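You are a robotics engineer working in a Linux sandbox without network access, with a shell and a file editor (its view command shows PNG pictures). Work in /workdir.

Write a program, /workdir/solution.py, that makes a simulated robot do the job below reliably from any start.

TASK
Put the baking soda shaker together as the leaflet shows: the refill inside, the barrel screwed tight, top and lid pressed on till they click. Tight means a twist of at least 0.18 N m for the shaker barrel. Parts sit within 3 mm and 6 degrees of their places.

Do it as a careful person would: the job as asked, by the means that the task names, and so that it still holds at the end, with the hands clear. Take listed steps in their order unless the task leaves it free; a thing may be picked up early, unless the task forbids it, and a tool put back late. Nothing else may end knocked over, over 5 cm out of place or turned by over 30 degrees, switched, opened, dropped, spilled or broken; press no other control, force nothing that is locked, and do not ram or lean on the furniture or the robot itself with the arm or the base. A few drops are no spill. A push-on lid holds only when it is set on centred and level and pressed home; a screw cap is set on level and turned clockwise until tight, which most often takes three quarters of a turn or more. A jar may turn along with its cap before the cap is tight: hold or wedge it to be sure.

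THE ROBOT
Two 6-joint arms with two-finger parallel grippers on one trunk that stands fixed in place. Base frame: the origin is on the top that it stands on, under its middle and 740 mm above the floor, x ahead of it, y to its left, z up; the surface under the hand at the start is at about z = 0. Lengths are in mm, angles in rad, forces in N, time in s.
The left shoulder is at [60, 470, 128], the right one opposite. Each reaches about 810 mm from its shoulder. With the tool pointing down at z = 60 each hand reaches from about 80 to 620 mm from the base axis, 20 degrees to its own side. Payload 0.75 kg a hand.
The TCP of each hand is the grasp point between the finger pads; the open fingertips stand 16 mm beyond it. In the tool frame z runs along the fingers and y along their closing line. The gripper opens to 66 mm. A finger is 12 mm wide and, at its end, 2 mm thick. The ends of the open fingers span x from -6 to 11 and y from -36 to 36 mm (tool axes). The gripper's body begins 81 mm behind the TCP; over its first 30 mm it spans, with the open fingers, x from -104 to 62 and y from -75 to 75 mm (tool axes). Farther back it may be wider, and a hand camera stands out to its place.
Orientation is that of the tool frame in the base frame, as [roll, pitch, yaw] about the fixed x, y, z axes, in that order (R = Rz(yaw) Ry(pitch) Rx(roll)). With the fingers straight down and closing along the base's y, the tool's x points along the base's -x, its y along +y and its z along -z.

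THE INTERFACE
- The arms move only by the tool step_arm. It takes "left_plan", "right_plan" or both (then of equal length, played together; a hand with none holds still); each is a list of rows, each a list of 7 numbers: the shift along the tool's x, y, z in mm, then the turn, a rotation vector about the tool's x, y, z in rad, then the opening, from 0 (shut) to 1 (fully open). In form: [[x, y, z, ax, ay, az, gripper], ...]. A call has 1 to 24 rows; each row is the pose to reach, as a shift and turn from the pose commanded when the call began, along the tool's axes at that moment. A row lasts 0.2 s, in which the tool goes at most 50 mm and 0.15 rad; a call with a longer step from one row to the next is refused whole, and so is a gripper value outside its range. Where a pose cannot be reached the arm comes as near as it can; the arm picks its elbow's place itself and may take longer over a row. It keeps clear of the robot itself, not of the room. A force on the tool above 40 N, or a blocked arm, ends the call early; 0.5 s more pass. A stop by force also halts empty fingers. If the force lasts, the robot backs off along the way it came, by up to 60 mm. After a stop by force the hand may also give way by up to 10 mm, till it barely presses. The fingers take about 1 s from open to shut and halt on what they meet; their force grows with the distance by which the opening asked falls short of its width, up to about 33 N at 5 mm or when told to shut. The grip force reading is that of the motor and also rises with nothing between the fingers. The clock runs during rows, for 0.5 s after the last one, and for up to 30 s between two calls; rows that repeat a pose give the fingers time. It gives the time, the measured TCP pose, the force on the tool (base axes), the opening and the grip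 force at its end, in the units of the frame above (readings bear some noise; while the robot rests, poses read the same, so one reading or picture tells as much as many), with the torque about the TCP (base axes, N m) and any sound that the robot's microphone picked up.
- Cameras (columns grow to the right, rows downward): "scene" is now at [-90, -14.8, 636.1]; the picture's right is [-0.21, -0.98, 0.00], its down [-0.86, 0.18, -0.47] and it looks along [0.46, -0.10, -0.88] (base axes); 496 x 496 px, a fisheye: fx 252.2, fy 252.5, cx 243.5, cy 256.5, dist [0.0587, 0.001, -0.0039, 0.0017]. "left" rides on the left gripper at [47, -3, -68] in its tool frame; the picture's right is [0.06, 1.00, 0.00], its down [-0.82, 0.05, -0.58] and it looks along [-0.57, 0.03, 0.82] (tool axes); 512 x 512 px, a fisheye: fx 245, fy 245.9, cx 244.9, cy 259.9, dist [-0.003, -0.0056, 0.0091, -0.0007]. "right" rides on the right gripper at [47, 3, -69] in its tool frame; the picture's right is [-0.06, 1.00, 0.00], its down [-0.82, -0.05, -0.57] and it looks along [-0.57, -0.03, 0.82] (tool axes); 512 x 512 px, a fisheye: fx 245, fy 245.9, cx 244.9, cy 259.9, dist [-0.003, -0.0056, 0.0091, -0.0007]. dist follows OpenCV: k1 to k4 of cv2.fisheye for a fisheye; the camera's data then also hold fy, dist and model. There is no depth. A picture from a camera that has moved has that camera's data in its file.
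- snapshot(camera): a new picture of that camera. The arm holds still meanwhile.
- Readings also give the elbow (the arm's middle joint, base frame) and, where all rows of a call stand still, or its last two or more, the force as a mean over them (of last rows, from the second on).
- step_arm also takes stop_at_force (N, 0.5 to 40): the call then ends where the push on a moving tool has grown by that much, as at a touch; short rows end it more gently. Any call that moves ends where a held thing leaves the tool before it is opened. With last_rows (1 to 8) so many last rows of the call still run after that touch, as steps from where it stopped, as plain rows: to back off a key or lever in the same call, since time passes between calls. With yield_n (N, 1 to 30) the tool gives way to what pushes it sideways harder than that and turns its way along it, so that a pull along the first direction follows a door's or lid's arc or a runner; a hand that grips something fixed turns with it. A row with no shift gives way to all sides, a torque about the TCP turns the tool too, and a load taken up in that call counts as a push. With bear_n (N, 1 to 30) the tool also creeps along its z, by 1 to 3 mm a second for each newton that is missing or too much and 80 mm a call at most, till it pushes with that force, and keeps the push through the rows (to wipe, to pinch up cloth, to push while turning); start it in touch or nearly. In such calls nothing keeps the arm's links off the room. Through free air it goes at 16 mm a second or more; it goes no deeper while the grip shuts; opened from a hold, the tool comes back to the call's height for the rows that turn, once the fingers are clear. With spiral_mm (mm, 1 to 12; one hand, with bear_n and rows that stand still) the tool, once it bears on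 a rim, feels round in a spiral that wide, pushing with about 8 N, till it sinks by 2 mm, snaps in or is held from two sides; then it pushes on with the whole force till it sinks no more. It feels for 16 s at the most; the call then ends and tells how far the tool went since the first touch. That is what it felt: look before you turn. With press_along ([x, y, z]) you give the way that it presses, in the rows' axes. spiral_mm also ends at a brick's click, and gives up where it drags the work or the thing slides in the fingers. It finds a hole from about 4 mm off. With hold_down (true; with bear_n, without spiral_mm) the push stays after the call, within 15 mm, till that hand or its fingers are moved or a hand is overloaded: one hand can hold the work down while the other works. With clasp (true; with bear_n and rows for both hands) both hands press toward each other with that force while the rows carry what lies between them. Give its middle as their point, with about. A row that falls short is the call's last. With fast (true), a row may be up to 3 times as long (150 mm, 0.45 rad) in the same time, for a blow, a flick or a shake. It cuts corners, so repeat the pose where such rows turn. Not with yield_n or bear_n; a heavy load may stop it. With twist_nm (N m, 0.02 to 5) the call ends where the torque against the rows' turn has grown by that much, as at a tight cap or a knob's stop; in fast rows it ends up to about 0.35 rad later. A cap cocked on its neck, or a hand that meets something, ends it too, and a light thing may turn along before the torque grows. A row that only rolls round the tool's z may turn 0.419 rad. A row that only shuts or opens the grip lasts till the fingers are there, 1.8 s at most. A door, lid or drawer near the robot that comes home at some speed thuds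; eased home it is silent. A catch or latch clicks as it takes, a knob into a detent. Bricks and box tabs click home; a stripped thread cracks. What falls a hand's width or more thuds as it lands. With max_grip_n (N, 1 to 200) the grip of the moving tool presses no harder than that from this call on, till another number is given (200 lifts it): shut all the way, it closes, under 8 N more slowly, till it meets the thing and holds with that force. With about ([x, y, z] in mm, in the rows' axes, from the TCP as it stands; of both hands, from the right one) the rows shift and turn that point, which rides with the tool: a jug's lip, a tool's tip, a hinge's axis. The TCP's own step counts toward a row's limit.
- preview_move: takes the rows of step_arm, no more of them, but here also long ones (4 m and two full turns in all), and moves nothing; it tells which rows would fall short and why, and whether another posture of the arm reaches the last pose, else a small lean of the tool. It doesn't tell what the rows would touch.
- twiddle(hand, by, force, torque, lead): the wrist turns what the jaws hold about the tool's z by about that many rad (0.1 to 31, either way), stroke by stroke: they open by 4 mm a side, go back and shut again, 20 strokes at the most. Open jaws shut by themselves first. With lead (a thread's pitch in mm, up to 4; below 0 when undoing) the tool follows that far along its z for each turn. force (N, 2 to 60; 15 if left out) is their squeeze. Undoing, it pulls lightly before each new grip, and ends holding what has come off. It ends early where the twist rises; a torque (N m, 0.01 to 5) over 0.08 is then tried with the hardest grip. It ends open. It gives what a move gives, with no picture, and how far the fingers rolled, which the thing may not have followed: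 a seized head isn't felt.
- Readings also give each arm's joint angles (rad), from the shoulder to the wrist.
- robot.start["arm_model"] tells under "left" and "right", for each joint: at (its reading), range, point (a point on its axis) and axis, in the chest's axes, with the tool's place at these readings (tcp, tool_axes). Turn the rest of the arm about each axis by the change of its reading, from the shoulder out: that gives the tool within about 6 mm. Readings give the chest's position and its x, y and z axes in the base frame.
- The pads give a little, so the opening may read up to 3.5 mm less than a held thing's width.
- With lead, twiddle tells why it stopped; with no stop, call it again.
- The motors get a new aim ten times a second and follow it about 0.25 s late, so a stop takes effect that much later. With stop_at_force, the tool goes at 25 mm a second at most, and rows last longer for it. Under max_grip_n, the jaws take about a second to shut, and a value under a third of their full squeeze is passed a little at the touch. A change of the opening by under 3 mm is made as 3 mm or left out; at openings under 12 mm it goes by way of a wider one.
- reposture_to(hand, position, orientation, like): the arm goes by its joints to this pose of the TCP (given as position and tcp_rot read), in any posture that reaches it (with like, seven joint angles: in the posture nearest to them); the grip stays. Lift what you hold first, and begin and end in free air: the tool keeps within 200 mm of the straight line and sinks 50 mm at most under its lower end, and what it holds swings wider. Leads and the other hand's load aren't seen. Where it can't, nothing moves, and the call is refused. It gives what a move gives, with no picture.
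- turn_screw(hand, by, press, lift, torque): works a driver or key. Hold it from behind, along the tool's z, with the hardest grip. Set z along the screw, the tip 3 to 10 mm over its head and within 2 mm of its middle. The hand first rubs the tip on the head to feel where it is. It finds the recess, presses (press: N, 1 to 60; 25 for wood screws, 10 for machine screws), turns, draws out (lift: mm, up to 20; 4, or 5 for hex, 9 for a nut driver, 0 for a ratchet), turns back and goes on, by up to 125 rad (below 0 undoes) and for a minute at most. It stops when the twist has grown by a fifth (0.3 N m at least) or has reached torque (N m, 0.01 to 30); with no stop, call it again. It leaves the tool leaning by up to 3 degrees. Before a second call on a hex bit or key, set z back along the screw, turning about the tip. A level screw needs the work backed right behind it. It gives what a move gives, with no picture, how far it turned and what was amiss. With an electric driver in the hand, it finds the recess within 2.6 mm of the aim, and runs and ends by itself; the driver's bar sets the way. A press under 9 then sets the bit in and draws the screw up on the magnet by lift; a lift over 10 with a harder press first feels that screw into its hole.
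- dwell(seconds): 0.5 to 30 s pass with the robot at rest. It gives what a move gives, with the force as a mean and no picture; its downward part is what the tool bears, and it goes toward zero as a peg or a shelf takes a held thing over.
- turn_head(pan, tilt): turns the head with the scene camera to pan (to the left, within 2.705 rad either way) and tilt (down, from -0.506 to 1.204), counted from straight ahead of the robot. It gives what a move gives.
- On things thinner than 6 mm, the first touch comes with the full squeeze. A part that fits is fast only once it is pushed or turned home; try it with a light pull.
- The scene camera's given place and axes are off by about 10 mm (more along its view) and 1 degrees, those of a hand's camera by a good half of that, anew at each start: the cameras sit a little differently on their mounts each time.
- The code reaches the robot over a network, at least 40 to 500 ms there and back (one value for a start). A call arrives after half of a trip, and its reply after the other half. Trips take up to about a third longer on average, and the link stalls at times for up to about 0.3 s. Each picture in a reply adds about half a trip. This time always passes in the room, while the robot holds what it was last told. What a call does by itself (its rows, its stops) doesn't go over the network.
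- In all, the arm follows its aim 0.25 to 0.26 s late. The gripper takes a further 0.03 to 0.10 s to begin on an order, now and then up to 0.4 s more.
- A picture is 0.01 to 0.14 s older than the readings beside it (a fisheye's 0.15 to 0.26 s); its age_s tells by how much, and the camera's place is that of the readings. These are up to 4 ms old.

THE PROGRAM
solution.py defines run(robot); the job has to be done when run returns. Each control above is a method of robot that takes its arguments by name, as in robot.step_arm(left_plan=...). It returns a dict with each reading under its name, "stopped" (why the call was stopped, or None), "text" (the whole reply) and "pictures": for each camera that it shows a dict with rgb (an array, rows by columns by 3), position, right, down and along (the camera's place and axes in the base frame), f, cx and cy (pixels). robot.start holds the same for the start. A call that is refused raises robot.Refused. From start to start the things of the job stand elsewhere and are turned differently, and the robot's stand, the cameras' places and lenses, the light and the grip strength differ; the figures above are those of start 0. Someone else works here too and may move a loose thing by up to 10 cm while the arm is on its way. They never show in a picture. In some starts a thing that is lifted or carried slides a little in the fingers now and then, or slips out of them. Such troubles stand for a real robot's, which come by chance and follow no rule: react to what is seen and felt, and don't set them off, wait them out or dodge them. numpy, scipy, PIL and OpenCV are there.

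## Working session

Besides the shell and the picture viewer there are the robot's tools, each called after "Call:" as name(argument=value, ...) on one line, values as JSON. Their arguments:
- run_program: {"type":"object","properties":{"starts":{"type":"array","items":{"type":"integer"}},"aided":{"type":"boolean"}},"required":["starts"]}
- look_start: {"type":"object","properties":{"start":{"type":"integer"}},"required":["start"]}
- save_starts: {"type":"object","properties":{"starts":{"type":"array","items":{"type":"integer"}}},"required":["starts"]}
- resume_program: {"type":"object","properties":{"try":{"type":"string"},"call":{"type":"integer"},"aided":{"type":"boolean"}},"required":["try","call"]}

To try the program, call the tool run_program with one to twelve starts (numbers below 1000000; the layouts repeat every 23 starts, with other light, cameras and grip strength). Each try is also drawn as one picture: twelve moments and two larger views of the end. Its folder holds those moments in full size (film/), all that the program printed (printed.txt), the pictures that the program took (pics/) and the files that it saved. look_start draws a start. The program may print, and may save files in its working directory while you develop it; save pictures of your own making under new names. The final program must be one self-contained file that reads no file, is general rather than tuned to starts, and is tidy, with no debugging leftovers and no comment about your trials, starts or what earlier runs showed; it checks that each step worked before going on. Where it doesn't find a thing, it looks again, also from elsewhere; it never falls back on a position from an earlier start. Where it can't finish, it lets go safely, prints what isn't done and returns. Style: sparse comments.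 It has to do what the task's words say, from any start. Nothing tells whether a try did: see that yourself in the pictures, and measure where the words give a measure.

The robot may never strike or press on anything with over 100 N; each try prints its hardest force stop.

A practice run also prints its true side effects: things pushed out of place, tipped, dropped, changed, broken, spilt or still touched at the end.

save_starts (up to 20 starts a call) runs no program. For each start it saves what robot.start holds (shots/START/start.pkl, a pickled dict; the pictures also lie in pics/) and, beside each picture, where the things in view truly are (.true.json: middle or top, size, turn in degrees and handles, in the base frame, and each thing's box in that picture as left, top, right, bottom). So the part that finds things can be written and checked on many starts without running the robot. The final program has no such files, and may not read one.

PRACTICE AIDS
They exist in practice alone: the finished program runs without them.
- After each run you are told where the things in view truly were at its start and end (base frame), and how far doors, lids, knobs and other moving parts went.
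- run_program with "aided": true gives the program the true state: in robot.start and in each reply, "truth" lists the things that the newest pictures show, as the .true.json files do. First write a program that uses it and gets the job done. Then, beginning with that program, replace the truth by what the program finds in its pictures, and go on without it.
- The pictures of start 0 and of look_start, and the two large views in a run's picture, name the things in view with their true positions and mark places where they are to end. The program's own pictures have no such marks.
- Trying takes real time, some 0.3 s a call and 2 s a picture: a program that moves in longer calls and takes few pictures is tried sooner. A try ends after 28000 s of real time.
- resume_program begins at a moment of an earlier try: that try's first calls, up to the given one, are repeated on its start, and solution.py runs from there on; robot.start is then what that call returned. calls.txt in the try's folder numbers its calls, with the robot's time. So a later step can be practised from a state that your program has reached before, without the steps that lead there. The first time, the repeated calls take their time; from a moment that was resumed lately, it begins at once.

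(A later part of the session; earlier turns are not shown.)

```bash
cd /workdir; sed -n 1,380p src/e_job.py
```

```text
@dataclass(frozen=True)
class Hold:
    """Height of the gripped point on a part's axis, how far the fingertips reach beyond it, and the width there."""
    height: float
    depth: float
    width: float
    force: float = 200
    inside: bool = False

    @property
    def opening(self):
        return self.width - 10 if self.inside else OPEN

    @property
    def closing(self):
        return self.width + 3 if self.inside else 0

    def holds(self, width):
        return width < self.width + 2.2 if self.inside else abs(width - self.width) < 6


HOLDS = {'cup': Hold(52, 6, 50.6, 20), 'refill': Hold(72, 9, 42.7, 9), 'seal': Hold(8, 2.8, 45.9, inside=True),
         'barrel': Hold(48, 10, 52.5), 'band': Hold(28, 4, 46, inside=True), 'sieve': Hold(11.5, 2.7, 53, 12),
         'top': Hold(15, 6, 59.6, 25), 'lid': Hold(7.5, 4, 49.6, 25)}
# Side play of the parts in the shaker, and for each the parts that it has to pass, with the height of its foot there.
PLAY = {'cup': 0.01, 'refill': 1.0, 'seal': 0.8, 'barrel': 0.2, 'band': 0.8, 'sieve': 0.8, 'top': 0.2, 'lid': 0.2}
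GATES = {'refill': [('cup', 58, 2.0)], 'seal': [('refill', 82, 1.8), ('cup', 58, 0.8)],
         'barrel': [('refill', 87, 3.0), ('refill', 74, 1.8), ('cup', 58, 1.0)], 'band': [('barrel', 106, 1.5)],
         'sieve': [('barrel', 106, 2.0)], 'top': [('sieve', 113.6, 1.0)], 'lid': [('top', 124.8, 1.0)]}
PAST_REFILL = 43.4
THREAD_START = 54.0
COLLAR = 12.7
TWIST = 0.21
ROLL = 2.8
SNAPPING = ('top', 'lid')
MAST_LEAN = 0.12
PAD = 2.0
FINGERTIPS = Body('cup', np.array([PAD, 0.0, TIP]), -UP)


@cache
def hand_points(opening=OPEN):
    fingers = [[x, side * y, TIP - t] for t in np.linspace(0, 97, 12) for x in (-6 - 0.32 * t, 2, 11 + 0.15 * t)
               for y in (opening / 2 + 1, min(opening / 2 + 3 + 0.45 * t, 75)) for side in (1, -1)]
    body = [[x, y, z] for x in np.linspace(-104, 62, 12) for y in np.linspace(-75, 75, 11) for z in (-81, -115)]
    camera = [[x, y, -52] for x in np.linspace(28, 76, 5) for y in np.linspace(-25, 25, 5)]
    return np.array(fingers + body + camera)


def grip_point(body, R):
    hold = HOLDS[body.name]
    return body.at(hold.height) - R @ [0 if body.name == 'barrel' else PAD, 0, TIP - hold.depth]


def hover_point(body, R, gap):
    p = grip_point(body, R)
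    return p - R[:, 2] * (TIP - ((body.hull() - p) @ R[:, 2]).min() + gap)


def foot_first(view, refill):
    """Turns a lying refill's model end for end if the green bar of its label, which marks the foot, is at the top."""
    up = unit(across(view.eye - refill.middle, refill.axis))
    turns = np.linspace(-1.25, 1.25, 25)[:, None]
    arc = refill.shape.radius * (np.cos(turns) * up + np.sin(turns) * np.cross(refill.axis, up))
    ends = [refill.at(heights[:, None, None]) + arc for heights in (np.arange(4.0, 17), refill.shape.height - np.arange(4.0, 17))]
    foot, top = (np.percentile(np.log(view.sample(view.pixel(end)) + 8) @ [-1, 1, 0], 95) for end in ends)
    SAY('  label', foot, top)  #dbg
    return refill if foot > top else Body(refill.name, refill.top, -refill.axis)


class Job:
    def __init__(self, robot):
        self.robot = robot
        self.arms = [Arm(robot, side) for side in ('left', 'right')]
        self.board, self.parts = None, {}
        self.doubted, self.missed = [], []
        self.held = None
        self.cup, self.site, self.count = None, None, 0
        self.tight = False

    @property
    def stack(self):
        return stack_on(self.cup, self.count)

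    @property
    def load(self):
        return self.held or FINGERTIPS

    @property
    def carried(self):
        return self.arm.from_tool(self.load)

    @property
    def snapped(self):
        return any('snap' in arm.heard for arm in self.arms)

    # Getting about

    def outline(self, opening=None):
        hand = hand_points(opening or round(self.arm.width))
        return hand if self.held is None else np.vstack([hand, self.held.hull()])

    def room(self, p, R, without=None):
        """Distance of the hand, and of what it holds, from everything but the top that the parts stand on."""
        local = self.outline(without and HOLDS[without].opening)
        points = local @ R.T + p
        bodies = [body for body in [*self.parts.values(), *self.stack] if body.name != without]
        gaps = [body.distance(points).min() for body in bodies if norm((body.middle - p)[:2]) < 260]
        x, y, z = points.T
        mast = np.hypot(x + MAST_LEAN * z, y) - np.interp(z, [40, 60], [56, 45])
        feet = np.hypot(x - SHOULDERS[0, 0], abs(y) - SHOULDERS[0, 1]) - np.interp(z, [25, 45], [110, 70])
        return min(z[local[:, 2] < -50].min() - BOARD_TOP, mast.min(), feet.min(), *gaps)

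    def routes(self, p, R, goal):
        """Joint paths from over the hand's place to over the pose: higher and higher, straight or round the mast."""
        arm = self.arm
        for height in range(50, 260, 20):
            first, last = np.r_[arm.p[:2], max(arm.p[2], height)], np.r_[p[:2], max(p[2], height)]
            start = arm.inverse(first, arm.R, arm.q)
            middle, hub = (first + last) / 2, np.array([260.0, 230.0 * arm.sign, max(first[2], last[2])])
            for stops in ([], [(middle + 90 * unit(middle * [1, 1, 0]), 0.5)], [(hub, 0.0), (hub, 1.0)]) if arm.allows(start, 0.0) else []:
                path = [start]
                for point, share in [*stops, (last, 1.0)]:
                    leg = arm.line(point, R, 45, path[-1], start + (goal - start) * share)
                    if leg is None:
                        break
                    path += list(leg[1:])
                else:
                    yield first, np.array(path)

    def travel(self, p, R):
        """Rises as far as needed, crosses over and comes down to the pose."""
        arm, local = self.arm, self.outline()
        goal = arm.posture(p, R, 0.05)
        if goal is None:
            raise Failed(f'the {arm.side} hand cannot reach {np.round(p)}')
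        best = np.inf, None, None
        for first, path in self.routes(p, R, goal):
            poses = [arm.forward(q)[:2] for q in path]
            rooms = np.array([min(self.room(*pose), (local @ pose[1][2]).min() + pose[0][2] - BOARD_TOP) for pose in poses])
            crowding = (np.maximum(22 - rooms, 0) ** 2).sum()
            if rooms.min() > min(0, rooms[0] - 2) and crowding + 2 * len(path) + first[2] / 2 < best[0]:
                best = crowding + 2 * len(path) + first[2] / 2, first, path
                least = rooms.min()  #dbg
                if crowding < 5:
                    break
        _, first, path = best
        if path is None:
            raise Failed(f'no free way to {np.round(p)}')
        SAY('travel', arm.side, p, 'room', least, 'z', first[2], len(path))  #dbg
        if first[2] > arm.p[2] + 3:
            arm.move(first, step=25)
        if not arm.follow(np.vstack([arm.q, path[1:]]), rest=1):
            raise Failed(f'the {arm.side} hand was stopped on its way')
        arm.move(p, R)

    def park(self):
        arm = self.arm
        if norm(arm.p - arm.home) > 30:
            self.travel(arm.home, downward(0.0))
        arm.jump(arm.posture(arm.home, downward(0.0)))

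    def use(self, arm):
        if arm is not self.arm:
            self.park()
            self.arm = arm

    # Finding the parts

    def wake(self):
        """Brings both hands out of the scene camera's way, and finds their cameras' places."""
        for arm in self.arms:
            if arm.mount: continue  #dbg
            for shift in (0, 60, -60):
                arm.jump(arm.posture(arm.home + [shift, 0, 0], downward(0.0)))
                if arm.calibrate():
                    break
            else:
                raise Failed(f'the {arm.side} camera does not show the fingers')

    def overviews(self):
        self.park()
        for pan in np.roll([0.0, 0.6, -0.6], len(self.doubted)):
            self.robot.turn_head(pan=float(pan), tilt=1.2)
            view = View(self.robot.snapshot(camera='scene')['pictures']['scene'])
            fits = view.align(*plate_edges(), 3.0) > 0.6
            TRACE('scene', view=view, truth=dict(self.robot.truth))  #dbg
            if fits:
                self.board = find_board(view) or self.board
                if self.board:
                    yield view
        for arm in self.arms if self.board and self.held is None else []:
            self.use(arm)
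            self.travel(np.array([290.0, 170.0 * arm.sign, 270.0]), downward(0.0))
            yield arm.look()

    def survey(self, wanted):
        """Looks over the table, from more places if needed, till the cup and the wanted part are found."""
        names = [name for name in ['cup', *ORDER[max(self.count, 1):]] if self.held is None or name != self.held.name]
        found = {}
        for view in self.overviews():
            found = Survey(view, self.board).find(names, max(self.count, 1), self.doubted) | found
            SAY('survey', *[f'{n}{np.round(b.middle)}t{angle(b.axis, UP):.0f} {TRUE(n)}' for n, b in found.items()])  #dbg
            missing = [name for name in names if name in ('cup', wanted) and name not in found]
            if not missing:
                self.parts = found
                self.cup = found.pop('cup') if self.count else None
                return
        raise Failed(f'the {wanted} or the cup is nowhere to be seen')

    def find(self, guesses, shift, tilt, view=None):
        screens = [body for body in self.stack if body.name != guesses[0].name]
        fit = search(view or self.arm.look(), guesses, shift, tilt, screens=screens)
        SAY('  find', fit.body.name, fit.match, 'moved', fit.body.top - guesses[0].top, 'ang', angle(fit.body.axis, guesses[0].axis), 'tool', self.arm.to_tool(fit.body).foot, TRUE(fit.body.name))  #dbg
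        if fit.match < 0.4:
            self.doubted.append(guesses[0])
            raise Failed(f'the {fit.body.name} is not where it was')
        return fit.body

    # Picking up and putting down

    def best_grip(self, body):
        edge = self.board.outward(body.middle) * (-48 < self.board.inside(body.middle) < 8)
        options = []
        for arm in self.arms:
            if abs(body.axis[2]) < 0.5:
                level = unit(np.cross(UP, body.axis))
                ways = [(-rot(-level * lean) @ body.axis, sign * level, abs(lean - 0.95)) for lean in (0.8, 0.95, 1.1) for sign in (1, -1)]
                turns = [(np.column_stack([np.cross(y, z), y, z]), 10 * cost) for z, y, cost in ways]
            else:
                turns = [(swing(UP, body.axis) @ downward(arm.bearing(body.foot) + roll) @ rot([0, lean, 0]), 2 * abs(roll) + 50 * abs(lean))
                         for roll in np.arange(-2.6, 2.61, 0.2) for lean in (0, -0.3, 0.3, -0.5, 0.5)]
            for R, cost in turns:
                p = grip_point(body, R)
                room = self.room(p, R, body.name)
                cost += 25 * abs(R[:, 1] @ edge) + 40 * abs(R[2, 1]) + 0.03 * norm(p - arm.shoulder)
                cost += 12 * sum(side == arm.side and norm(p - p0) < 25 and norm(rotvec(R0.T @ R)) < 0.7 for side, p0, R0 in self.missed)
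                options.append((min(room, 22) + 2 * min(room, 8) - cost, room, arm, R))
        for _, room, arm, R in sorted(options, key=lambda option: -option[0]):
            ends = grip_point(body, R), hover_point(body, R, 45)
            if min(room + 3, self.room(ends[1], R, body.name)) > 0 and all(arm.posture(p, R) is not None for p in ends):
                SAY('grip plan', body.name, arm.side, 'room', room, 'lean', angle(-R[:, 2], body.axis), 'q', arm.posture(grip_point(body, R), R))  #dbg
                return arm, R
        raise Failed(f'no way to grip the {body.name}')

    def approach(self, name):
        """Brings a hand over a part, and gives the part as that hand sees it, and how to turn the hand for the grip."""
        for _ in range(3):
            planned = self.parts[name]
            arm, R = self.best_grip(planned)
            self.missed.append((arm.side, grip_point(planned, R), R))
            self.use(arm)
            self.travel(hover_point(planned, R, 35), R)
            guesses = [planned]
            if planned.axis[2] > 0.5:
                others = [place(name, planned.foot) for place in (self.board.stand, self.board.lean)]
                guesses += [other.moved((planned.middle - other.middle) * [1, 1, 0]) for other in others
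                            if self.board.bears(other) and angle(other.axis, planned.axis) > 5]
            view = arm.look()
            body = self.find(guesses, 8, 4, view)
            if name == 'refill' and body.axis[2] < 0.5:
                body = foot_first(view, body)
            if angle(body.axis, planned.axis) < 9:
                break
            self.parts[name] = body.moved(planned.middle - body.middle)
            self.missed.pop()
        return body, swing(planned.axis, body.axis) @ R

    def pick(self, name):
        body, R = self.approach(name)
        arm, hold = self.arm, HOLDS[name]
        arm.grip = hold.opening / OPEN
        for gap in (10, 6):
            arm.settle(hover_point(body, R, gap), R, side=1.0 if gap < 10 else 9, height=4)
            axis, body = body.axis, self.find([body], 2, 2)
            R = swing(axis, body.axis) @ R
        slack = min(0.5 + hold.depth / 4, 2.5)
        for _ in range(4):
            arm.settle(grip_point(body, R), R, side=1.3, height=slack, tries=2, step=6, free=False)
            body = self.find([body], 1.2, 1)
            miss = (grip_point(body, arm.R) - arm.p) @ arm.R
            if (abs(miss) < [1.5, 1.2, slack]).all():
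                break
        SAY('  miss', miss)  #dbg
        arm.set_grip(hold.closing, hold.force)
        # The fingers widen toward the hand, so their opening tells how deep they are in the seal.
        for _ in range(2 if name == 'seal' else 0):
            shallow = min(arm.width - hold.width, 2)
            if abs(shallow) > 1.1:
                SAY('  regrip', arm.width)  #dbg
                arm.set_grip(hold.opening)
                arm.settle(arm.p + shallow * R[:, 2], R, side=1.3, height=0.6, free=False)
                arm.set_grip(hold.closing)
        SAY('gripped', name, arm.width, arm.reply[arm.side + '_grip_force'])  #dbg
        held = arm.to_tool(body)
        self.held = held.moved(-held.at(hold.height) * [0, 1, 0], swing(held.axis, unit(held.axis * [1, 0, 1])), held.at(hold.height))
        del self.parts[name]
        arm.move(arm.p + (32 if body.axis[2] > 0.5 else 85) * UP, step=10)
        self.see_held(arm.look(), 1.5)
        self.missed = []

    def see_held(self, view, size, screens=()):
        """Updates the held part's place in the hand; if it has slid or swung far, the search is widened."""
        arm, hold = self.arm, HOLDS[self.held.name]
        pivot = self.carried.at(hold.height)
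        for size, swings in ((size, [0]), (3, [0] if hold.inside else np.arange(-1.2, 1.3, 0.2))):
            guesses = [self.carried.moved(0, rot(arm.R[:, 1] * turn), pivot) for turn in swings]
            tilt = 0.05 if hold.inside and size < 3 else size * np.array([0.3, 1.4, 0.1])
            fit = search(view, guesses, size * np.array([1, 0.2, 1.4]), tilt, screens=screens, R=arm.R, pivot=pivot)
            SAY('  held', self.held.name, fit.match, 'foot', arm.to_tool(fit.body).foot, 'axis', np.degrees(arm.to_tool(fit.body).axis[:2]), 'w', arm.width)  #dbg
            if fit.match > 0.42:
                break
        if not hold.holds(arm.width) or fit.match < 0.3:
            raise Dropped(f'the {self.held.name} is no longer in the fingers')
        self.held = arm.to_tool(fit.body)

    def carry_pose(self, foot, axis, R):
        R = swing(R @ self.load.axis, axis) @ R
        return foot - R @ self.load.foot, R

    def free_spot(self, site):
        """A place on the board for the held part, clear of the others and of where the shaker is built."""
        spots = np.stack(np.meshgrid(np.arange(200, 460, 15), np.arange(-440, 441, 15), [BOARD_TOP]), -1).reshape(-1, 3)
        gaps = [norm((spots - other.middle)[:, :2]) for other in self.parts.values()] + [norm((spots - site)[:, :2]) - 40]
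        reach = norm((spots - self.arm.shoulder)[:, :2])
        score = np.minimum(np.min(gaps, 0), 115) - 0.08 * norm(spots - self.carried.middle) - np.maximum(abs(reach - 360) - 110, 0)
        return spots[np.argmax(score - 1000 * (self.board.inside(spots) < 50))]

    def put_down(self, spot):
        arm, name = self.arm, self.held.name
        level = self.carry_pose(spot, UP, arm.R)[1]
        options = []
        for yaw in np.arange(-np.pi, np.pi, 0.2):
            p, R = self.carry_pose(spot, UP, rot(UP * yaw) @ level)
            q = arm.posture(p, R)
            if q is not None and arm.posture(p + 60 * UP, R) is not None:
                options.append((min(self.room(p, R), 25) - 2 * abs(q[5]) - 4 * abs(q[3]), p, R))
        if not options:
            raise Failed(f'no way to put the {name} down')
        _, p, R = max(options, key=lambda option: option[0])
        self.travel(p + 25 * UP, R)
        self.see_held(arm.look(), 1.5)
        p, R = self.carry_pose(spot, UP, R)
        arm.move(p + 8 * UP, R, step=8)
        for _ in range(3):
            height = arm.p[2]
            arm.move(p - 2 * UP, R, step=3, free=False)
            SAY('  down', self.carried.foot, arm.force)  #dbg
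            if arm.p[2] < p[2] + 1.5 or arm.p[2] > height - 1:
                break
        body = self.carried
        self.release(HOLDS[name].opening, [body], 20)
        self.parts[name] = self.board.stand(name, body.foot)

    def release(self, opening, bodies, gap):
        """Lets go, and draws the fingers back till they are clear of the bodies."""
        arm, held, self.held = self.arm, self.held, None
        hold = HOLDS[held.name]
        arm.set_grip(opening)
        back = TIP - min(((body.hull() - arm.p) @ arm.R[:, 2]).min() for body in bodies) + gap
        arm.move(arm.p - max(back, 0) * arm.R[:, 2], step=10, free=False)
        if hold.inside and opening > hold.opening:
            arm.set_grip(hold.width + 4)
            if hold.holds(arm.width):
                self.held = held
                raise Failed(f'the {held.name} stays on the fingers')

    # The place for the shaker

    def clearances(self, site):
        return {name: norm((body.middle - site)[:2]) - (90 if name in ORDER[1:4] else 122)
                for name, body in self.parts.items() if name != 'cup'}

    def choose_site(self):
        """A place on the board that both hands reach, with few parts in the way."""
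        best = np.inf, None
        for x in range(200, 301, 10):
```

```bash
cd /workdir; sed -n 380,741p src/e_job.py; cat dev/build.py; cat /tmp/t2.py
```

```text
        for x in range(200, 301, 10):
            for y in range(-60, 61, 10):
                site = np.array([x, y, BOARD_TOP])
                reach = max(norm((site - arm.shoulder)[:2]) for arm in self.arms)
                gaps = self.clearances(site).values()
                cost = 40 * sum(gap < 0 for gap in gaps) + 0.2 * reach - 0.3 * min([15] + [gap for gap in gaps if gap >= 0])
                if reach < 525 and self.board.inside(site) > 42 and cost < best[0]:
                    best = cost, site
        SAY('site', best)  #dbg
        if best[1] is None:
            raise Failed('there is no place to build the shaker')
        return best[1]

    def tune(self, arm):
        """Looks at the standing cup from all round, to learn the errors of this arm's readings."""
        self.use(arm)
        sightings, cup, bearing = [], self.cup, arm.bearing(self.cup.foot)
        for roll, back, side, gap in ((-1.5, 15, 0, 35), (-1.5, 55, 0, 12), (0, 0, 0, 8), (0, 75, 0, 5), (0, 45, 40, 25), (0, 45, -40, 25),
                                      (0, 40, 0, 70), (1.5, 0, 0, 15), (1.5, 50, 0, 15)):
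            R = downward(bearing + roll * arm.sign)
            p = cup.top + R @ [back, side, -TIP - gap]
            if arm.posture(p, R) is not None and self.room(p, R, 'cup') > 12:
                (arm.move if sightings else self.travel)(p, R)
                cup = self.find([cup], *((3, 1.5) if sightings else (8, 4)))
                sightings.append((arm.q, arm.to_tool(cup)))
        if len(sightings) < 4 or not arm.tune(sightings, self.cup):
            raise Failed(f'the {arm.side} camera does not make out the cup')

    def set_cup(self):
        if not self.count:
            site = self.choose_site()
            if self.held:
                self.put_down(site if self.held.name == 'cup' else self.free_spot(site))
            for name, gap in self.clearances(site).items():
                if gap < 0:
                    self.pick(name)
                    self.put_down(self.free_spot(site))
            if norm(self.parts['cup'].foot - site) > 8:
                self.pick('cup')
                self.put_down(site)
            self.survey('cup')
            if norm(self.parts['cup'].top - site - SHAPES['cup'].height * UP) > 20:
                raise Failed('the cup does not stand where it was put')
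            self.cup, self.count = self.parts.pop('cup'), 1
            self.site = self.cup.foot
        for arm in self.arms[::-1]:
            if not arm.tuned:
                self.tune(arm)

    # Building it

    def see_stack(self, view, shift, loose=None):
        """Updates the shaker's place. A loose part, one that is not on its seat, is taken as a screen."""
        self.cup = Body('cup', self.cup.top * [1, 1, 0] + BOARD_TOP * UP, UP)
        stack = [body for body in self.stack if loose is None or body.name != loose.name]
        own = [(PLAY[body.name], 0.4 * (body.name != 'cup') + 0.01, 0.2) for body in stack]
        for size in (shift, 6):
            fit = locate(view, stack, [size, size, 0.7], 0.4, [loose] if loose else [], own=own)
            SAY('  stack', fit.match, 'moved', (fit.bodies[0].top - self.cup.top) @ self.arm.R, 'cup', fit.bodies[0].foot, np.degrees(fit.bodies[0].axis[:2]), 'side', np.array([norm(across(b.foot - fit.bodies[0].foot, self.cup.axis)) for b in fit.bodies]))  #dbg
            if fit.match > 0.33:
                self.cup = fit.bodies[0]
                return {body.name: body.top for body in fit.bodies}
        raise Failed('the shaker is not where it was')

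    def level(self, body):
        return (body.foot - self.cup.foot) @ self.cup.axis

    def summit(self, bodies):
        return max(((body.hull() - self.cup.foot) @ self.cup.axis).max() for body in bodies)

    def lower(self, centre, level, **options):
        """Brings the held part's foot, or the bare fingertips, to a level over the cup's foot, on the upright line through centre."""
        foot = centre + self.cup.axis * (level - (centre - self.cup.foot) @ self.cup.axis)
        self.arm.move(*self.carry_pose(foot, unit(self.cup.axis + UP), self.arm.R), lever=self.load.foot[2], **options)

    def thread(self, centres, target, level, play):
        """Centres the held part just over the target and lowers it, again and again till it has entered."""
        arm, goal = self.arm, level + 4
        for _ in range(20):
            self.lower(centres[target], goal, step=12 if goal > level else 3, free=False)
            view = arm.look()
            self.see_held(view, 0.6, self.stack)
            centres = self.see_stack(view, 0.6, self.carried)
            gap, off = self.level(self.carried) - level, across(self.carried.foot - centres[target], self.cup.axis)
            SAY('  gate', target, 'goal', goal - level, 'gap', gap, 'off', off @ arm.R, 'F', arm.force, REL(self.held.name))  #dbg
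            if gap < -2.2 and norm(off) < play + 3:
                return centres
            if goal > level and gap > 1.5:
                arm.learn()
            if goal > level:
                goal = level + (-4.5 if norm(off) < play + 0.5 else 3)
            else:
                goal = level + (gap - 5 if norm(off) < 0.7 * play and goal > level - 5 else 3)
        raise Failed(f'the {self.held.name} does not go over the {target}')

    def sink(self):
        """Lowers the held part till it, or the fingertips in it, come to rest."""
        name, centre = self.held.name, self.carried.foot
        floor = THREAD_START if name == 'barrel' else self.held.shape.seat
        if HOLDS[name].inside:
            floor = GATES[name][-1][1] + TIP - self.held.foot[2] + 1.5
        for _ in range(5):
            level = self.level(self.carried)
            if level < floor + 1:
                break
            self.lower(centre, max(level - 25, floor - 1), step=4, free=False)
            SAY('  sink', self.level(self.carried), 'floor', floor, 'F', self.arm.force, REL(name))  #dbg
            if self.level(self.carried) > level - 1:
                break

    def insert(self, name):
        """Takes a part and sets it on or into the shaker. The barrel also gets its first turn."""
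        for _ in range(3):
            if self.held is None:
                self.pick(name)
            if self.held.name == name and angle(self.held.axis, -UP) < 12 and (name != 'seal' or self.arm.width > PAST_REFILL + 1.3):
                break
            self.put_down(self.free_spot(self.cup.foot))
        else:
            raise Failed(f'the {name} does not sit well in the fingers')
        CHECK(self, 'holding ' + name)  #dbg
        arm, height = self.arm, self.summit(self.stack)
        p, R = self.carry_pose(self.cup.at(height + 14), UP, downward(arm.bearing(self.cup.foot) + 1.8 * arm.sign))
        self.travel(p - 50 * R[:, 0], R)
        view = arm.look()
        self.see_held(view, 1.5)
        centres = self.see_stack(view, 3, self.carried)
        self.lower(centres[GATES[name][0][0]], height + 10)
        for gate in GATES[name]:
            centres = self.thread(centres, *gate)
        self.sink()
        body = self.carried
        if name == 'barrel':
            self.count = ORDER.index(name) + 1
            self.turn(14)
        self.release(PAST_REFILL if name == 'seal' else HOLDS[name].opening, [body, *self.stack], 10)
        self.count = ORDER.index(name) + 1
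        return body

    def upright_posture(self):
        """Joint angles that keep the hand's load at its level, upright and over the middle of the cup."""
        q = self.arm.inverse(*self.carry_pose(self.cup.at(self.level(self.carried)), UP, self.arm.R), self.arm.q)
        if q is None:
            raise Failed('the shaker is out of reach')
        return q

    def turn(self, push):
        """One clockwise stroke, bearing down so that the cup stays put. True if the twist rose as at a tight thread."""
        arm, q = self.arm, self.upright_posture()
        arm.follow([arm.q, q, q, q], push * np.array([0, 0.5, 1]))
        tight = stopped = False
        while not tight and arm.sign * arm.q[5] > 0.25 - ROLL:
            rolls = arm.sign * np.arange(arm.sign * arm.q[5], -ROLL, -0.14)[:10]
            stopped = not arm.follow([np.r_[q[:5], roll] for roll in rolls], push, twist_nm=TWIST)
            tight = 'torque grew' in arm.reply['text'] or arm.torque[2] > TWIST + 0.1
            SAY('  screw', arm.q[5], 'level', self.level(self.carried), 'tilt', np.degrees(arm.R[:2, 2]), 'F', arm.force, 'T', arm.torque.tolist(), PEEK(), REL('barrel'), TRUE('barrel'), TRUE('cup'))  #dbg
            if stopped and not tight:
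                raise Failed('the hand was stopped while turning the barrel')
        arm.follow([arm.q] * 4, [0, 0, 0] if stopped else push * np.array([0.6, 0.3, 0]))
        return tight

    def screw(self, barrel):
        """Turns the barrel stroke by stroke, with the fingertips down on its collar, till the twist rises at its seat."""
        arm = self.arm
        for stroke in range(7):
            if stroke:
                arm.follow([np.r_[arm.q[:5], roll] for roll in np.linspace(arm.q[5], arm.sign * ROLL, 5)], rest=1)
            else:
                R = downward(arm.bearing(barrel.foot) + ROLL)
                self.travel(hover_point(barrel, R, 8), R)
            R = swing(arm.R[:, 2], -UP) @ arm.R
            arm.settle(grip_point(barrel, R), R, side=2, height=4)
            barrel = self.find([barrel], 1.5, 1)
            arm.settle(barrel.at(COLLAR + TIP + 2), R, step=10)
            arm.set_grip(0)
            if not HOLDS['barrel'].holds(arm.width):
                raise Failed('the barrel is not between the fingers')
            self.held = Body('barrel', arm.to_tool(barrel).foot * UP, -UP)
            self.cup = Body('cup', self.carried.foot * [1, 1, 0] + self.cup.foot * UP, UP)
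            tight = self.turn(26 if stroke < 4 else 33)
            barrel = self.carried
            if tight:
                self.tight = True
                return self.release(OPEN, [barrel], 10)
            self.held = None
            arm.set_grip(OPEN)
        raise Failed('the barrel does not get tight')

    def press(self, body):
        """Pushes a part home with the fingertips on its top. A ring that is askew gets one of them on its high side."""
        arm, name, shape = self.arm, body.name, body.shape
        ring, askew = HOLDS[name].inside, angle(body.axis, self.cup.axis) > 5
        mouth, clear = GATES[name][-1][1], self.summit([body, *self.stack])
        opening, floor = 14, shape.seat + shape.height
        if ring:
            opening = shape.tubes[0][0] + shape.radius - (3.4 if askew else 2.4)
        if ring and askew:
            if self.summit([body]) > mouth + 3:
                opening, floor = opening - 2.5, mouth
            bearing = arm.bearing(self.cup.foot)
            roll = (np.arctan2(body.axis[1], body.axis[0]) - bearing) % np.pi - np.pi / 2
            self.travel(*self.carry_pose(self.cup.at(clear + 10), UP, downward(bearing + roll)))
        elif norm(across(self.carried.foot - self.cup.foot, UP)) > 10:
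            self.travel(*self.carry_pose(self.cup.at(clear + 10), UP, arm.R))
        arm.set_grip(opening)
        for _ in range(8):
            self.lower(self.cup.foot, max(self.summit([body]), mouth) + 4, step=10)
            if ring:
                self.see_stack(arm.look(), 0.8, body)
            off = across(self.carried.foot - self.cup.foot, self.cup.axis)
            SAY('  tips', self.level(self.carried), 'opening', arm.width, off @ arm.R, REL(name))  #dbg
            if norm(off) < (0.9 if ring else 2):
                break
        self.lower(self.cup.foot, self.summit([body]) - 2, step=3, free=False)
        last = 0
        for push in (12, 18, 24, 29, 34, 38, 42) if name in SNAPPING else (10, 14, 18, 22, 26, 29, 32, 35):
            if not arm.follow([self.upright_posture()] * 5, np.linspace(last, push, 4), rest=1):
                push = 0
                break
            last = push
            SAY('  press', push, 'level', self.level(self.carried) - shape.height, 'tilt', np.degrees(arm.R[:2, 2]), 'F', arm.force, arm.heard, PEEK(), REL(name), TRUE('cup'))  #dbg
            if self.snapped if name in SNAPPING else self.level(self.carried) < floor + 1.5:
                break
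        arm.follow([arm.q] * 5, np.linspace(push, 0, 5)[1:])
        if ring:
            arm.set_grip(OPEN)
        self.lower(self.carried.foot, clear + 10, step=10, free=False)

    def side_view(self, roll):
        arm = self.arm
        R = downward(arm.bearing(self.cup.foot) + roll * arm.sign)
        arm.grip = 1.0
        self.travel(self.cup.at(self.summit(self.stack) + 8 + TIP) + 75 * R[:, 0], R)
        view = arm.look()
        self.see_stack(view, 3)
        return view

    def see_seal(self):
        """Finds the seal by its colour. It takes two sides to tell its tilt from its height."""
        tints = []
        for roll in (1.6, 0):
            view = self.side_view(roll)
            *below, seated = self.stack
            tints.append(Tint(view, seated.moved(8 * UP), below))
            tints[-1].eye = view.eye - seated.top
        leans = [np.eye(3)] + [rot(0.2 * rot(UP * turn)[:, 0]) for turn in np.arange(8) * np.pi / 4]
        body = fit_tints(tints, [Body('seal', rise * UP, lean @ UP) for rise in range(-8, 11, 2) for lean in leans])
        return Fit([body.moved(seated.top)], min(tint.share(body) for tint in tints) - 0.25, 0)

    def inspect(self, name):
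        """Looks at the shaker from the side, and gives the pose of the part that was put on last."""
        if name == 'seal':
            fit = self.see_seal()
        else:
            view = self.side_view(0)
            *below, seated = self.stack
            rises = np.arange(0, GATES[name][-1][1] - seated.shape.seat + 1, 6)
            fit = search(view, [seated.moved(rise * seated.axis) for rise in rises], 2, 2, screens=below)
        SAY('INSPECT', name, fit.match, 'level', self.level(fit.body), 'ang', angle(fit.body.axis, self.cup.axis), 'dir', np.degrees(np.arctan2(fit.body.axis[1], fit.body.axis[0])), 'off', norm(across(fit.body.foot - self.cup.foot, self.cup.axis)), REL(name), TRUE('cup'))  #dbg
        if fit.match < 0.38 or norm(across(fit.body.middle - self.cup.foot, self.cup.axis)) > 4:
            self.count -= 1
            raise Failed(f'the {name} is not on the shaker')
        return fit.body

    def add(self, name):
        fresh = name not in ORDER[:self.count]
        body = self.insert(name) if fresh else None
        for _ in range(5):
            if name == 'barrel' and body:
                self.screw(body)
            elif body and (name in SNAPPING or name == 'seal' or not fresh):
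                self.press(body)
            fresh, body = False, self.inspect(name)
            proud = self.summit([body]) - body.shape.seat - body.shape.height
            if name == 'barrel':
                done = proud < 0.9 and self.tight
            elif name in SNAPPING:
                done = proud < 4.5 and self.snapped
            else:
                done = proud < (4.5 if name == 'seal' else 3)
            if done:
                return
        raise Failed(f'the {name} does not go home')

    def back_off(self, error):
        """Gets the hand clear after a mishap. A part that was lost over the shaker counts as put on, till it is inspected."""
        arm = self.arm
        if self.held and (isinstance(error, Dropped) or self.held.name in ORDER[:self.count]):
            name = self.held.name
            if self.count and name == ORDER[self.count] and norm((self.carried.foot - self.cup.foot)[:2]) < 15:
                self.count += 1
            self.held = None
            arm.set_grip(PAST_REFILL if name == 'seal' else HOLDS[name].opening)
        near = [body for body in [*self.parts.values(), *self.stack] if norm((body.middle - arm.p)[:2]) < 120]
        lowest = (self.outline() @ arm.R[2]).min() + arm.p[2]
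        rise = max([BOARD_TOP + 30] + [body.hull()[:, 2].max() for body in near]) + 15 - lowest
        for way in (unit(UP - arm.R[:, 2]), UP) if rise > 0 else ():
            with suppress(Failed):
                arm.move(arm.p + rise * way, step=10, free=False)
                break
        if self.held is None:
            arm.set_grip(OPEN)

    def wipe_off_seal(self):
        """If the seal clings to one of the open fingers, presses it on the board and draws the finger off it."""
        arm, hold = self.arm, HOLDS['seal']
        reach = TIP - hold.depth + hold.height
        rings = [Body('seal', np.array([PAD, side * (OPEN - hold.width) / 2, reach]), -UP) for side in (1, -1)]
        if search(arm.look(), [arm.from_tool(ring) for ring in rings], 2, 5).match > 0.33:
            SAY('  CLINGS')  #dbg
            spot = self.free_spot(self.cup.foot) + reach * UP
            R = downward(arm.bearing(spot))
            self.travel(spot + 30 * UP, R)
            arm.set_grip(40)
            arm.move(spot - 5 * UP, R, step=4, free=False)
            arm.set_grip(20)
            arm.move(spot + 30 * UP, R, step=10)
            arm.set_grip(OPEN)

    def step(self, name):
        """Does one step of the leaflet, taking stock and trying again after each mishap."""
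        error = None
        for arm in self.arms:
            arm.heard = ''
        for _ in range(7):
            try:
                if error:
                    self.back_off(error)
                    if name == 'seal' and self.cup and not self.held:
                        self.wipe_off_seal()
                if error or name not in self.parts:
                    self.survey(name)
                if self.count == 1 and norm(self.cup.foot - self.site) > 25:
                    self.parts['cup'], self.cup, self.count = self.cup, None, 0
                self.set_cup()
                if name != 'cup':
                    self.add(name)
                return
            except (Failed, ValueError, self.robot.Refused) as mishap:
                SAY('FAILED', name, repr(mishap))  #dbg
                error = mishap
        raise error

    def give_up(self, error):
        for action in (lambda: self.back_off(error), lambda: self.held and self.put_down(self.free_spot(self.cup.foot if self.cup else 0)), self.park):
            with suppress(Failed, ValueError, self.robot.Refused):
                action()


def run(robot):
    job, todo = Job(robot), list(ORDER)
    job, todo = RESUME(robot, job, todo)  #dbg
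    try:
        job.wake()
        while todo:
            CHECK(job, todo[0])  #dbg
            job.step(todo[0])
            todo.pop(0)
        job.park()
    except (Failed, ValueError, robot.Refused) as error:
        job.give_up(error)
        print(f'Stopped: {error}. Not done: {", ".join(todo) or "parking the hand"}.')
import sys,glob
final='final' in sys.argv
extra=[a for a in sys.argv[1:] if a.endswith('.py')]
s=''.join(open(f).read() for f in sorted(glob.glob('/workdir/src/*.py')))
if final: s=''.join(l for l in s.splitlines(True) if not l.rstrip().endswith('#dbg'))
else: s+=''.join('\n'+open(f).read() for f in extra)+'\n'+open('/workdir/dev/dbg.py').read()
if 'peek' in sys.argv: s+='_PEEK=True\n'
for a in sys.argv[1:]:
    if ':' in a:
        import pickle
        run,call=a.split(':'); run,_,st=run.partition('.')
        log=pickle.load(open(glob.glob(f'/workdir/runs/{int(run):03d}_start{st or "*"}')[0]+'/log.pkl','rb'))
        e=[e for e in log if e['kind']=='state' and e['call']==int(call)][-1]; print('resume at',e['label'])
        s+=f"_CALL={call}\n_STATE={e['state']!r}\n"
open('/workdir/solution.py','w').write(s); compile(s,'solution.py','exec'); print(len(s.splitlines()),'lines')
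import sys; sys.path.insert(0,'/workdir/dev')
from lib import *
np.set_printoptions(precision=2)
rows=pickle.load(open('/tmp/tints.pkl','rb'))
for name,levels in (('seal',(0.3,0.35,0.4,0.45)),('top',(0.15,0.2,0.25,0.3)),('lid',(0.2,0.25,0.3,0.35,0.4))):
    R=[r for r in rows if r['name']==name]; mix=TINTS[name][0]
    print(name,len(R),'median in',np.percentile([np.median((r['inside']-r['hand2'])@mix) for r in R],[0,1,5,50,100]),'bg median',np.percentile([np.median((r['outside']-r['hand2'])@mix) for r in R],[0,50,95,100]),'bg90',np.percentile([np.percentile((r['outside']-r['hand2'])@mix,90) for r in R],[0,50,95,100]))
    for l in levels:
        a=np.array([np.mean((r['inside']-r['hand2'])@mix>l) for r in R]); b=np.array([np.mean((r['outside']-r['hand2'])@mix>l) for r in R])
        print('  level',l,'inside lowest',np.sort(a)[:6],'outside highest',np.sort(b)[-6:])
```

```bash
cd /workdir; OMP_NUM_THREADS=1 python3 /tmp/t2.py; ls /tmp/*.py | head -50; cat dev/lib.py; cat dev/dbg.py; cat dev/sum.sh; cat dev/dryall.sh
```

```text
seal 365 median in [0.11 0.75 0.79 0.84 0.92] bg median [-0.07  0.06  0.09  0.14] bg90 [-0.06  0.08  0.11  0.15]
  level 0.3 inside lowest [0.32 0.84 0.84 0.86 0.87 0.88] outside highest [0.   0.   0.   0.   0.02 0.04]
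  level 0.35 inside lowest [0.3  0.81 0.81 0.84 0.85 0.86] outside highest [0.   0.   0.   0.   0.02 0.04]
  level 0.4 inside lowest [0.27 0.78 0.78 0.81 0.83 0.83] outside highest [0.   0.   0.   0.   0.02 0.03]
  level 0.45 inside lowest [0.25 0.75 0.76 0.78 0.79 0.8 ] outside highest [0.   0.   0.   0.   0.01 0.03]
top 327 median in [0.55 0.6  0.69 0.8  0.93] bg median [-0.14 -0.08  0.02  0.05] bg90 [-0.13  0.    0.05  0.06]
  level 0.15 inside lowest [0.94 0.95 0.95 0.95 0.95 0.95] outside highest [0.01 0.01 0.01 0.02 0.02 0.03]
  level 0.2 inside lowest [0.92 0.92 0.93 0.93 0.93 0.93] outside highest [0.01 0.01 0.01 0.01 0.01 0.02]
  level 0.25 inside lowest [0.9  0.9  0.9  0.91 0.91 0.91] outside highest [0.   0.   0.   0.   0.   0.01]
  level 0.3 inside lowest [0.88 0.88 0.89 0.89 0.89 0.89] outside highest [0. 0. 0. 0. 0. 0.]
lid 390 median in [0.39 0.58 0.72 1.15 1.32] bg median [-0.07  0.11  0.14  0.15] bg90 [-0.06  0.14  0.17  0.18]
  level 0.2 inside lowest [0.86 0.9  0.96 0.98 0.98 0.98] outside highest [0.   0.   0.   0.   0.   0.01]
  level 0.25 inside lowest [0.82 0.86 0.9  0.9  0.92 0.94] outside highest [0. 0. 0. 0. 0. 0.]
  level 0.3 inside lowest [0.73 0.74 0.78 0.82 0.85 0.88] outside highest [0. 0. 0. 0. 0. 0.]
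  level 0.35 inside lowest [0.6  0.61 0.74 0.77 0.79 0.84] outside highest [0. 0. 0. 0. 0. 0.]
  level 0.4 inside lowest [0.49 0.5  0.69 0.7  0.75 0.79] outside highest [0. 0. 0. 0. 0. 0.]
/tmp/a1.py
/tmp/a2.py
/tmp/a3.py
/tmp/a4.py
/tmp/a5.py
/tmp/k.py
/tmp/k1.py
/tmp/k2.py
/tmp/mv.py
/tmp/r4.py
/tmp/r9.py
/tmp/r9b.py
/tmp/s1.py
/tmp/s2.py
/tmp/s3.py
/tmp/s4.py
/tmp/s5.py
/tmp/s6.py
/tmp/t.py
/tmp/t2.py
/tmp/t3.py
/tmp/z.py
/tmp/z1.py
/tmp/z2.py
import glob,pickle,sys,json
for _f in sorted(glob.glob('/workdir/src/*.py')): exec(compile(open(_f).read(),_f,'exec'))
def TRACE(*a,**k): pass
def SAY(*a): print(*a)
np.set_printoptions(suppress=True,linewidth=200,precision=1)
NAMES={'shaker cup':'cup','baking soda refill':'refill','shaker seal':'seal','grip band':'band','lump sieve':'sieve','shaker barrel':'barrel','sprinkler top':'top','shaker lid':'lid','shaker board':'board','shaker leaflet':'leaflet'}
def getlog(run):
    run,_,st=str(run).partition('.')
    if (run,st) not in _logs: _logs[run,st]=pickle.load(open(glob.glob(f'/workdir/runs/{int(run):03d}_start{st or "*"}')[0]+'/log.pkl','rb'))
    return _logs[run,st]
_logs={}
def getview(log,i):
    e=[e for e in log if e['kind'] in('look','scene')][i]; p=dict(e['pic']); p['rgb']=cv2.imdecode(p['png'],1); v=View(p)
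    if e['kind']=='look':
        a=Arm.__new__(Arm); a.p,a.R,a.width,a.mount=e['p'],e['R'],e['width'],e['mount']; a.place_camera(v); v.arm=a
    v.e=e; return v
def B(l): return [Body(*x[:3]) for x in l]
def draw(v,bodies,S=500,box=None,text='',screens=()):
    pts=[v.pixel(visible_edges(v,b,[*bodies,*screens],60)[0]) for b in bodies]
    if box is None:
        P=np.concatenate(pts+[np.zeros((0,2))])
        if len(P)<2: box=(0,0,512)
        else: mid=(P.min(0)+P.max(0))/2; h=int((P.max(0)-P.min(0)).max()/2+14); box=(int(mid[0])-h,int(mid[1])-h,2*h)
    x0,y0,w=box; k=S/w; M=np.array([[k,0,(0.5-x0)*k-0.5],[0,k,(0.5-y0)*k-0.5]])
    im=cv2.warpAffine(v.rgb,M,(S,S),flags=cv2.INTER_CUBIC); im=(255*(im/255.)**0.75).astype(np.uint8)
    for p,col in zip(pts,[(255,0,255),(0,255,0),(0,80,255),(255,128,0),(0,255,255)]*4):
        for q in p@M[:,:2].T+M[:,2]: cv2.circle(im,(int(q[0]*16),int(q[1]*16)),15,col,-1,cv2.LINE_AA,4)
    cv2.putText(im,text,(4,16),0,0.5,(0,0,0),3); cv2.putText(im,text,(4,16),0,0.5,(255,255,0),1)
    return im
def grid(ims,path='/tmp/a.png',cols=4):
    S=ims[0].shape[0]; cols=min(cols,len(ims)); rows=(len(ims)+cols-1)//cols; M=np.zeros((rows*S,cols*S,3),np.uint8)
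    for i,im in enumerate(ims): M[i//cols*S:(i//cols+1)*S,i%cols*S:(i%cols+1)*S]=im
    cv2.imwrite(path,M[...,::-1])
def plot(series,title='',W=800,H=190):
    im=np.full((H,W,3),255,np.uint8); A=np.concatenate([np.asarray(s,float) for s in series]); lo,hi=A.min(),A.max(); hi+=1e-6; pad=0.08*(hi-lo); lo-=pad; hi+=pad
    st=10**np.floor(np.log10((hi-lo)/3)); st*=1 if (hi-lo)/st<9 else 2 if (hi-lo)/st<16 else 5
    Y=lambda y:(H*(hi-np.asarray(y,float))/(hi-lo))
    for g in np.arange(np.ceil(lo/st),hi/st)*st: cv2.line(im,(0,int(Y(g))),(W,int(Y(g))),(220,220,220)); cv2.putText(im,'%g'%round(g,4),(0,int(Y(g))),0,0.35,(0,0,0))
    for s,c in zip(series,[(0,0,0),(255,0,0),(0,0,255),(0,150,0)]):
        P=np.stack([np.linspace(25,W-5,len(s)),Y(s)],1).astype(np.int32); cv2.polylines(im,[P],False,c,1,cv2.LINE_AA)
        for p in P: cv2.circle(im,tuple(map(int,p)),2,c,-1)
    cv2.putText(im,title,(W-150,14),0,0.5,(0,0,0)); im[-1]=0; return im
import pickle as _pickle, traceback as _tb, time as _time, zlib as _zlib
_LOG = []
_OUT = open('say.txt', 'w')
def TRACE(kind, **k):
    if 'view' in k:
        v = k.pop('view')
        if kind in ('look', 'scene'):
            v.index = sum(1 for e in _LOG if e['kind'] in ('look', 'scene'))
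            k['pic'] = dict(png=cv2.imencode('.png', v.rgb)[1], f=v.focal[0], fy=v.focal[1], cx=v.centre[0], cy=v.centre[1], dist=v.dist, position=v.eye, right=v.R[:, 0], down=v.R[:, 1], along=v.R[:, 2])
        k['index'] = getattr(v, 'index', None)
    for key, x in list(k.items()):
        if isinstance(x, (list, tuple)) and x and isinstance(x[0], Body): k[key] = [(b.name, b.foot, b.axis) for b in x]
    _LOG.append(dict(kind=kind, call=_Spy.n, **k))
def SAY(*a):
    with np.printoptions(precision=1, suppress=True, linewidth=200):
        (lambda *x: print(*x, file=_OUT, flush=True))(f'[{_Spy.n} {_Spy.t:.0f}s v{sum(1 for e in _LOG if e["kind"] in ("look", "scene")) - 1}]', *[round(float(x), 2) if isinstance(x, (float, np.floating)) else x for x in a])
def _plain(x):
    if isinstance(x, (Body, Board, Arm, Job)): return ('OBJ', type(x).__name__, {k: _plain(v) for k, v in x.__dict__.items() if k not in ('robot', 'reply')})
    if isinstance(x, View): return None
    if isinstance(x, dict): return {k: _plain(v) for k, v in x.items()}
    if isinstance(x, list): return [_plain(v) for v in x]
    return x
def _revive(x, robot):
    if isinstance(x, tuple) and len(x) == 3 and isinstance(x[0], str) and x[0] == 'OBJ':
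        o = object.__new__(globals()[x[1]]); o.__dict__.update({k: _revive(v, robot) for k, v in x[2].items()})
        if x[1] in ('Arm', 'Job'): o.robot = robot; o.reply = robot.start
        if x[1] == 'Job': o.arm = [a for a in o.arms if a.side == o.arm.side][0]
        return o
    if isinstance(x, dict): return {k: _revive(v, robot) for k, v in x.items()}
    if isinstance(x, list): return [_revive(v, robot) for v in x]
    return x
def CHECK(job, label):
    SAY('CHECK', label)
    _LOG.append(dict(kind='state', call=_Spy.n, label=label, state=_pickle.dumps((_plain(job), dict(_Spy.truth)))))
def PEEK():
    if globals().get('_PEEK'): _Spy.me.snapshot(camera='scene')
    return ''
def RESUME(robot, job, todo):
    _Spy.me = robot
    if '_STATE' not in globals(): return job, todo
    state, truth = _pickle.loads(_STATE)
    _Spy.truth.update({**truth, **_Spy.truth}); _Spy.n = _CALL
    old = _revive(state, robot)
    for a, b in zip(job.arms, old.arms): b.__dict__.update({**a.__dict__, **b.__dict__})
    old.__dict__.update({**job.__dict__, **old.__dict__})
    return old, ORDER[old.count:]
NAMES={'shaker cup':'cup','baking soda refill':'refill','shaker seal':'seal','grip band':'band','lump sieve':'sieve','shaker barrel':'barrel','sprinkler top':'top','shaker lid':'lid','shaker board':'board','shaker leaflet':'leaflet'}
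LONG={b:a for a,b in NAMES.items()}
def TRUE(n):
    t = _Spy.truth.get(LONG[n])
    return f"T({t['centre'][0]:.0f},{t['centre'][1]:.0f},{t['centre'][2]:.0f} t{t['tilt']} y{t['yaw']:.0f})" if t else ''
def REL(n):
    a, b = _Spy.truth.get(LONG[n]), _Spy.truth.get(LONG['cup'])
    return f"R({a['centre'][0]-b['centre'][0]:.0f},{a['centre'][1]-b['centre'][1]:.0f},{a['centre'][2]-b['centre'][2]+29-SHAPES[n].height/2:.1f} t{a['tilt']})" if a and b else ''
class _Spy:
    truth = {}
    n = 0; t = 0
    def __init__(s, robot): s._r = robot; s.start = robot.start; s.Refused = robot.Refused; s._truth(robot.start)
    def _truth(s, r):
        for t in r.get('truth') or []: s.truth[t['name']] = t
    def __getattr__(s, name):
        f = getattr(s._r, name)
        def call(**k):
            r = f(**k); _Spy.n += 1; _Spy.t = r.get('time_s', _Spy.t); s._truth(r)
            extra = [l for l in r['text'].split('\n') if not l.startswith(('time_s', 'left_', 'right_', 'chest', 'head', 'left joints', 'right joints', 'taken', 'stops so far', 'hardest press'))]
            if extra or r['stopped']: SAY('  <', name, extra or r['stopped'])
            _LOG.append(dict(kind='call', call=_Spy.n, name=name, args=k, reply={a: b for a, b in r.items() if a not in ('pictures', 'text')}))
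            return r
        return call
_run = run
def run(robot):
    _Spy.truth.clear(); _LOG.clear(); _Spy.n = 0
    t0 = _time.time(); c0 = _time.process_time()
    try: _run(_Spy(robot))
    except Exception: SAY(_tb.format_exc()); print(_tb.format_exc()[-300:])
    finally:
        _pickle.dump(_LOG, open('log.pkl', 'wb')); print('real', round(_time.time() - t0), 'cpu', round(_time.process_time() - c0))
cd /workdir; for d in runs/$(printf %03d $1)_start*; do echo "== $d  snaps $(grep -c "< step_arm .*heard: snap" $d/say.txt) insp $(grep -c INSPECT $d/say.txt) gates $(grep -c ' gate ' $d/say.txt) picks $(grep -c gripped $d/say.txt) twiststop $(grep -c 'torque grew' $d/say.txt)"; grep "FAILED\|  < \|Traceback" $d/say.txt | grep -v "\['heard: snap'\]\|torque grew" | cut -c1-190; done
cd /workdir; (OMP_NUM_THREADS=1 python3 dev/dry.py $(seq 0 11) "$@" > /tmp/d1 2>&1 & OMP_NUM_THREADS=1 python3 dev/dry.py $(seq 12 22) "$@" > /tmp/d2 2>&1; wait; cat /tmp/d1 /tmp/d2 | cut -c1-250)
```

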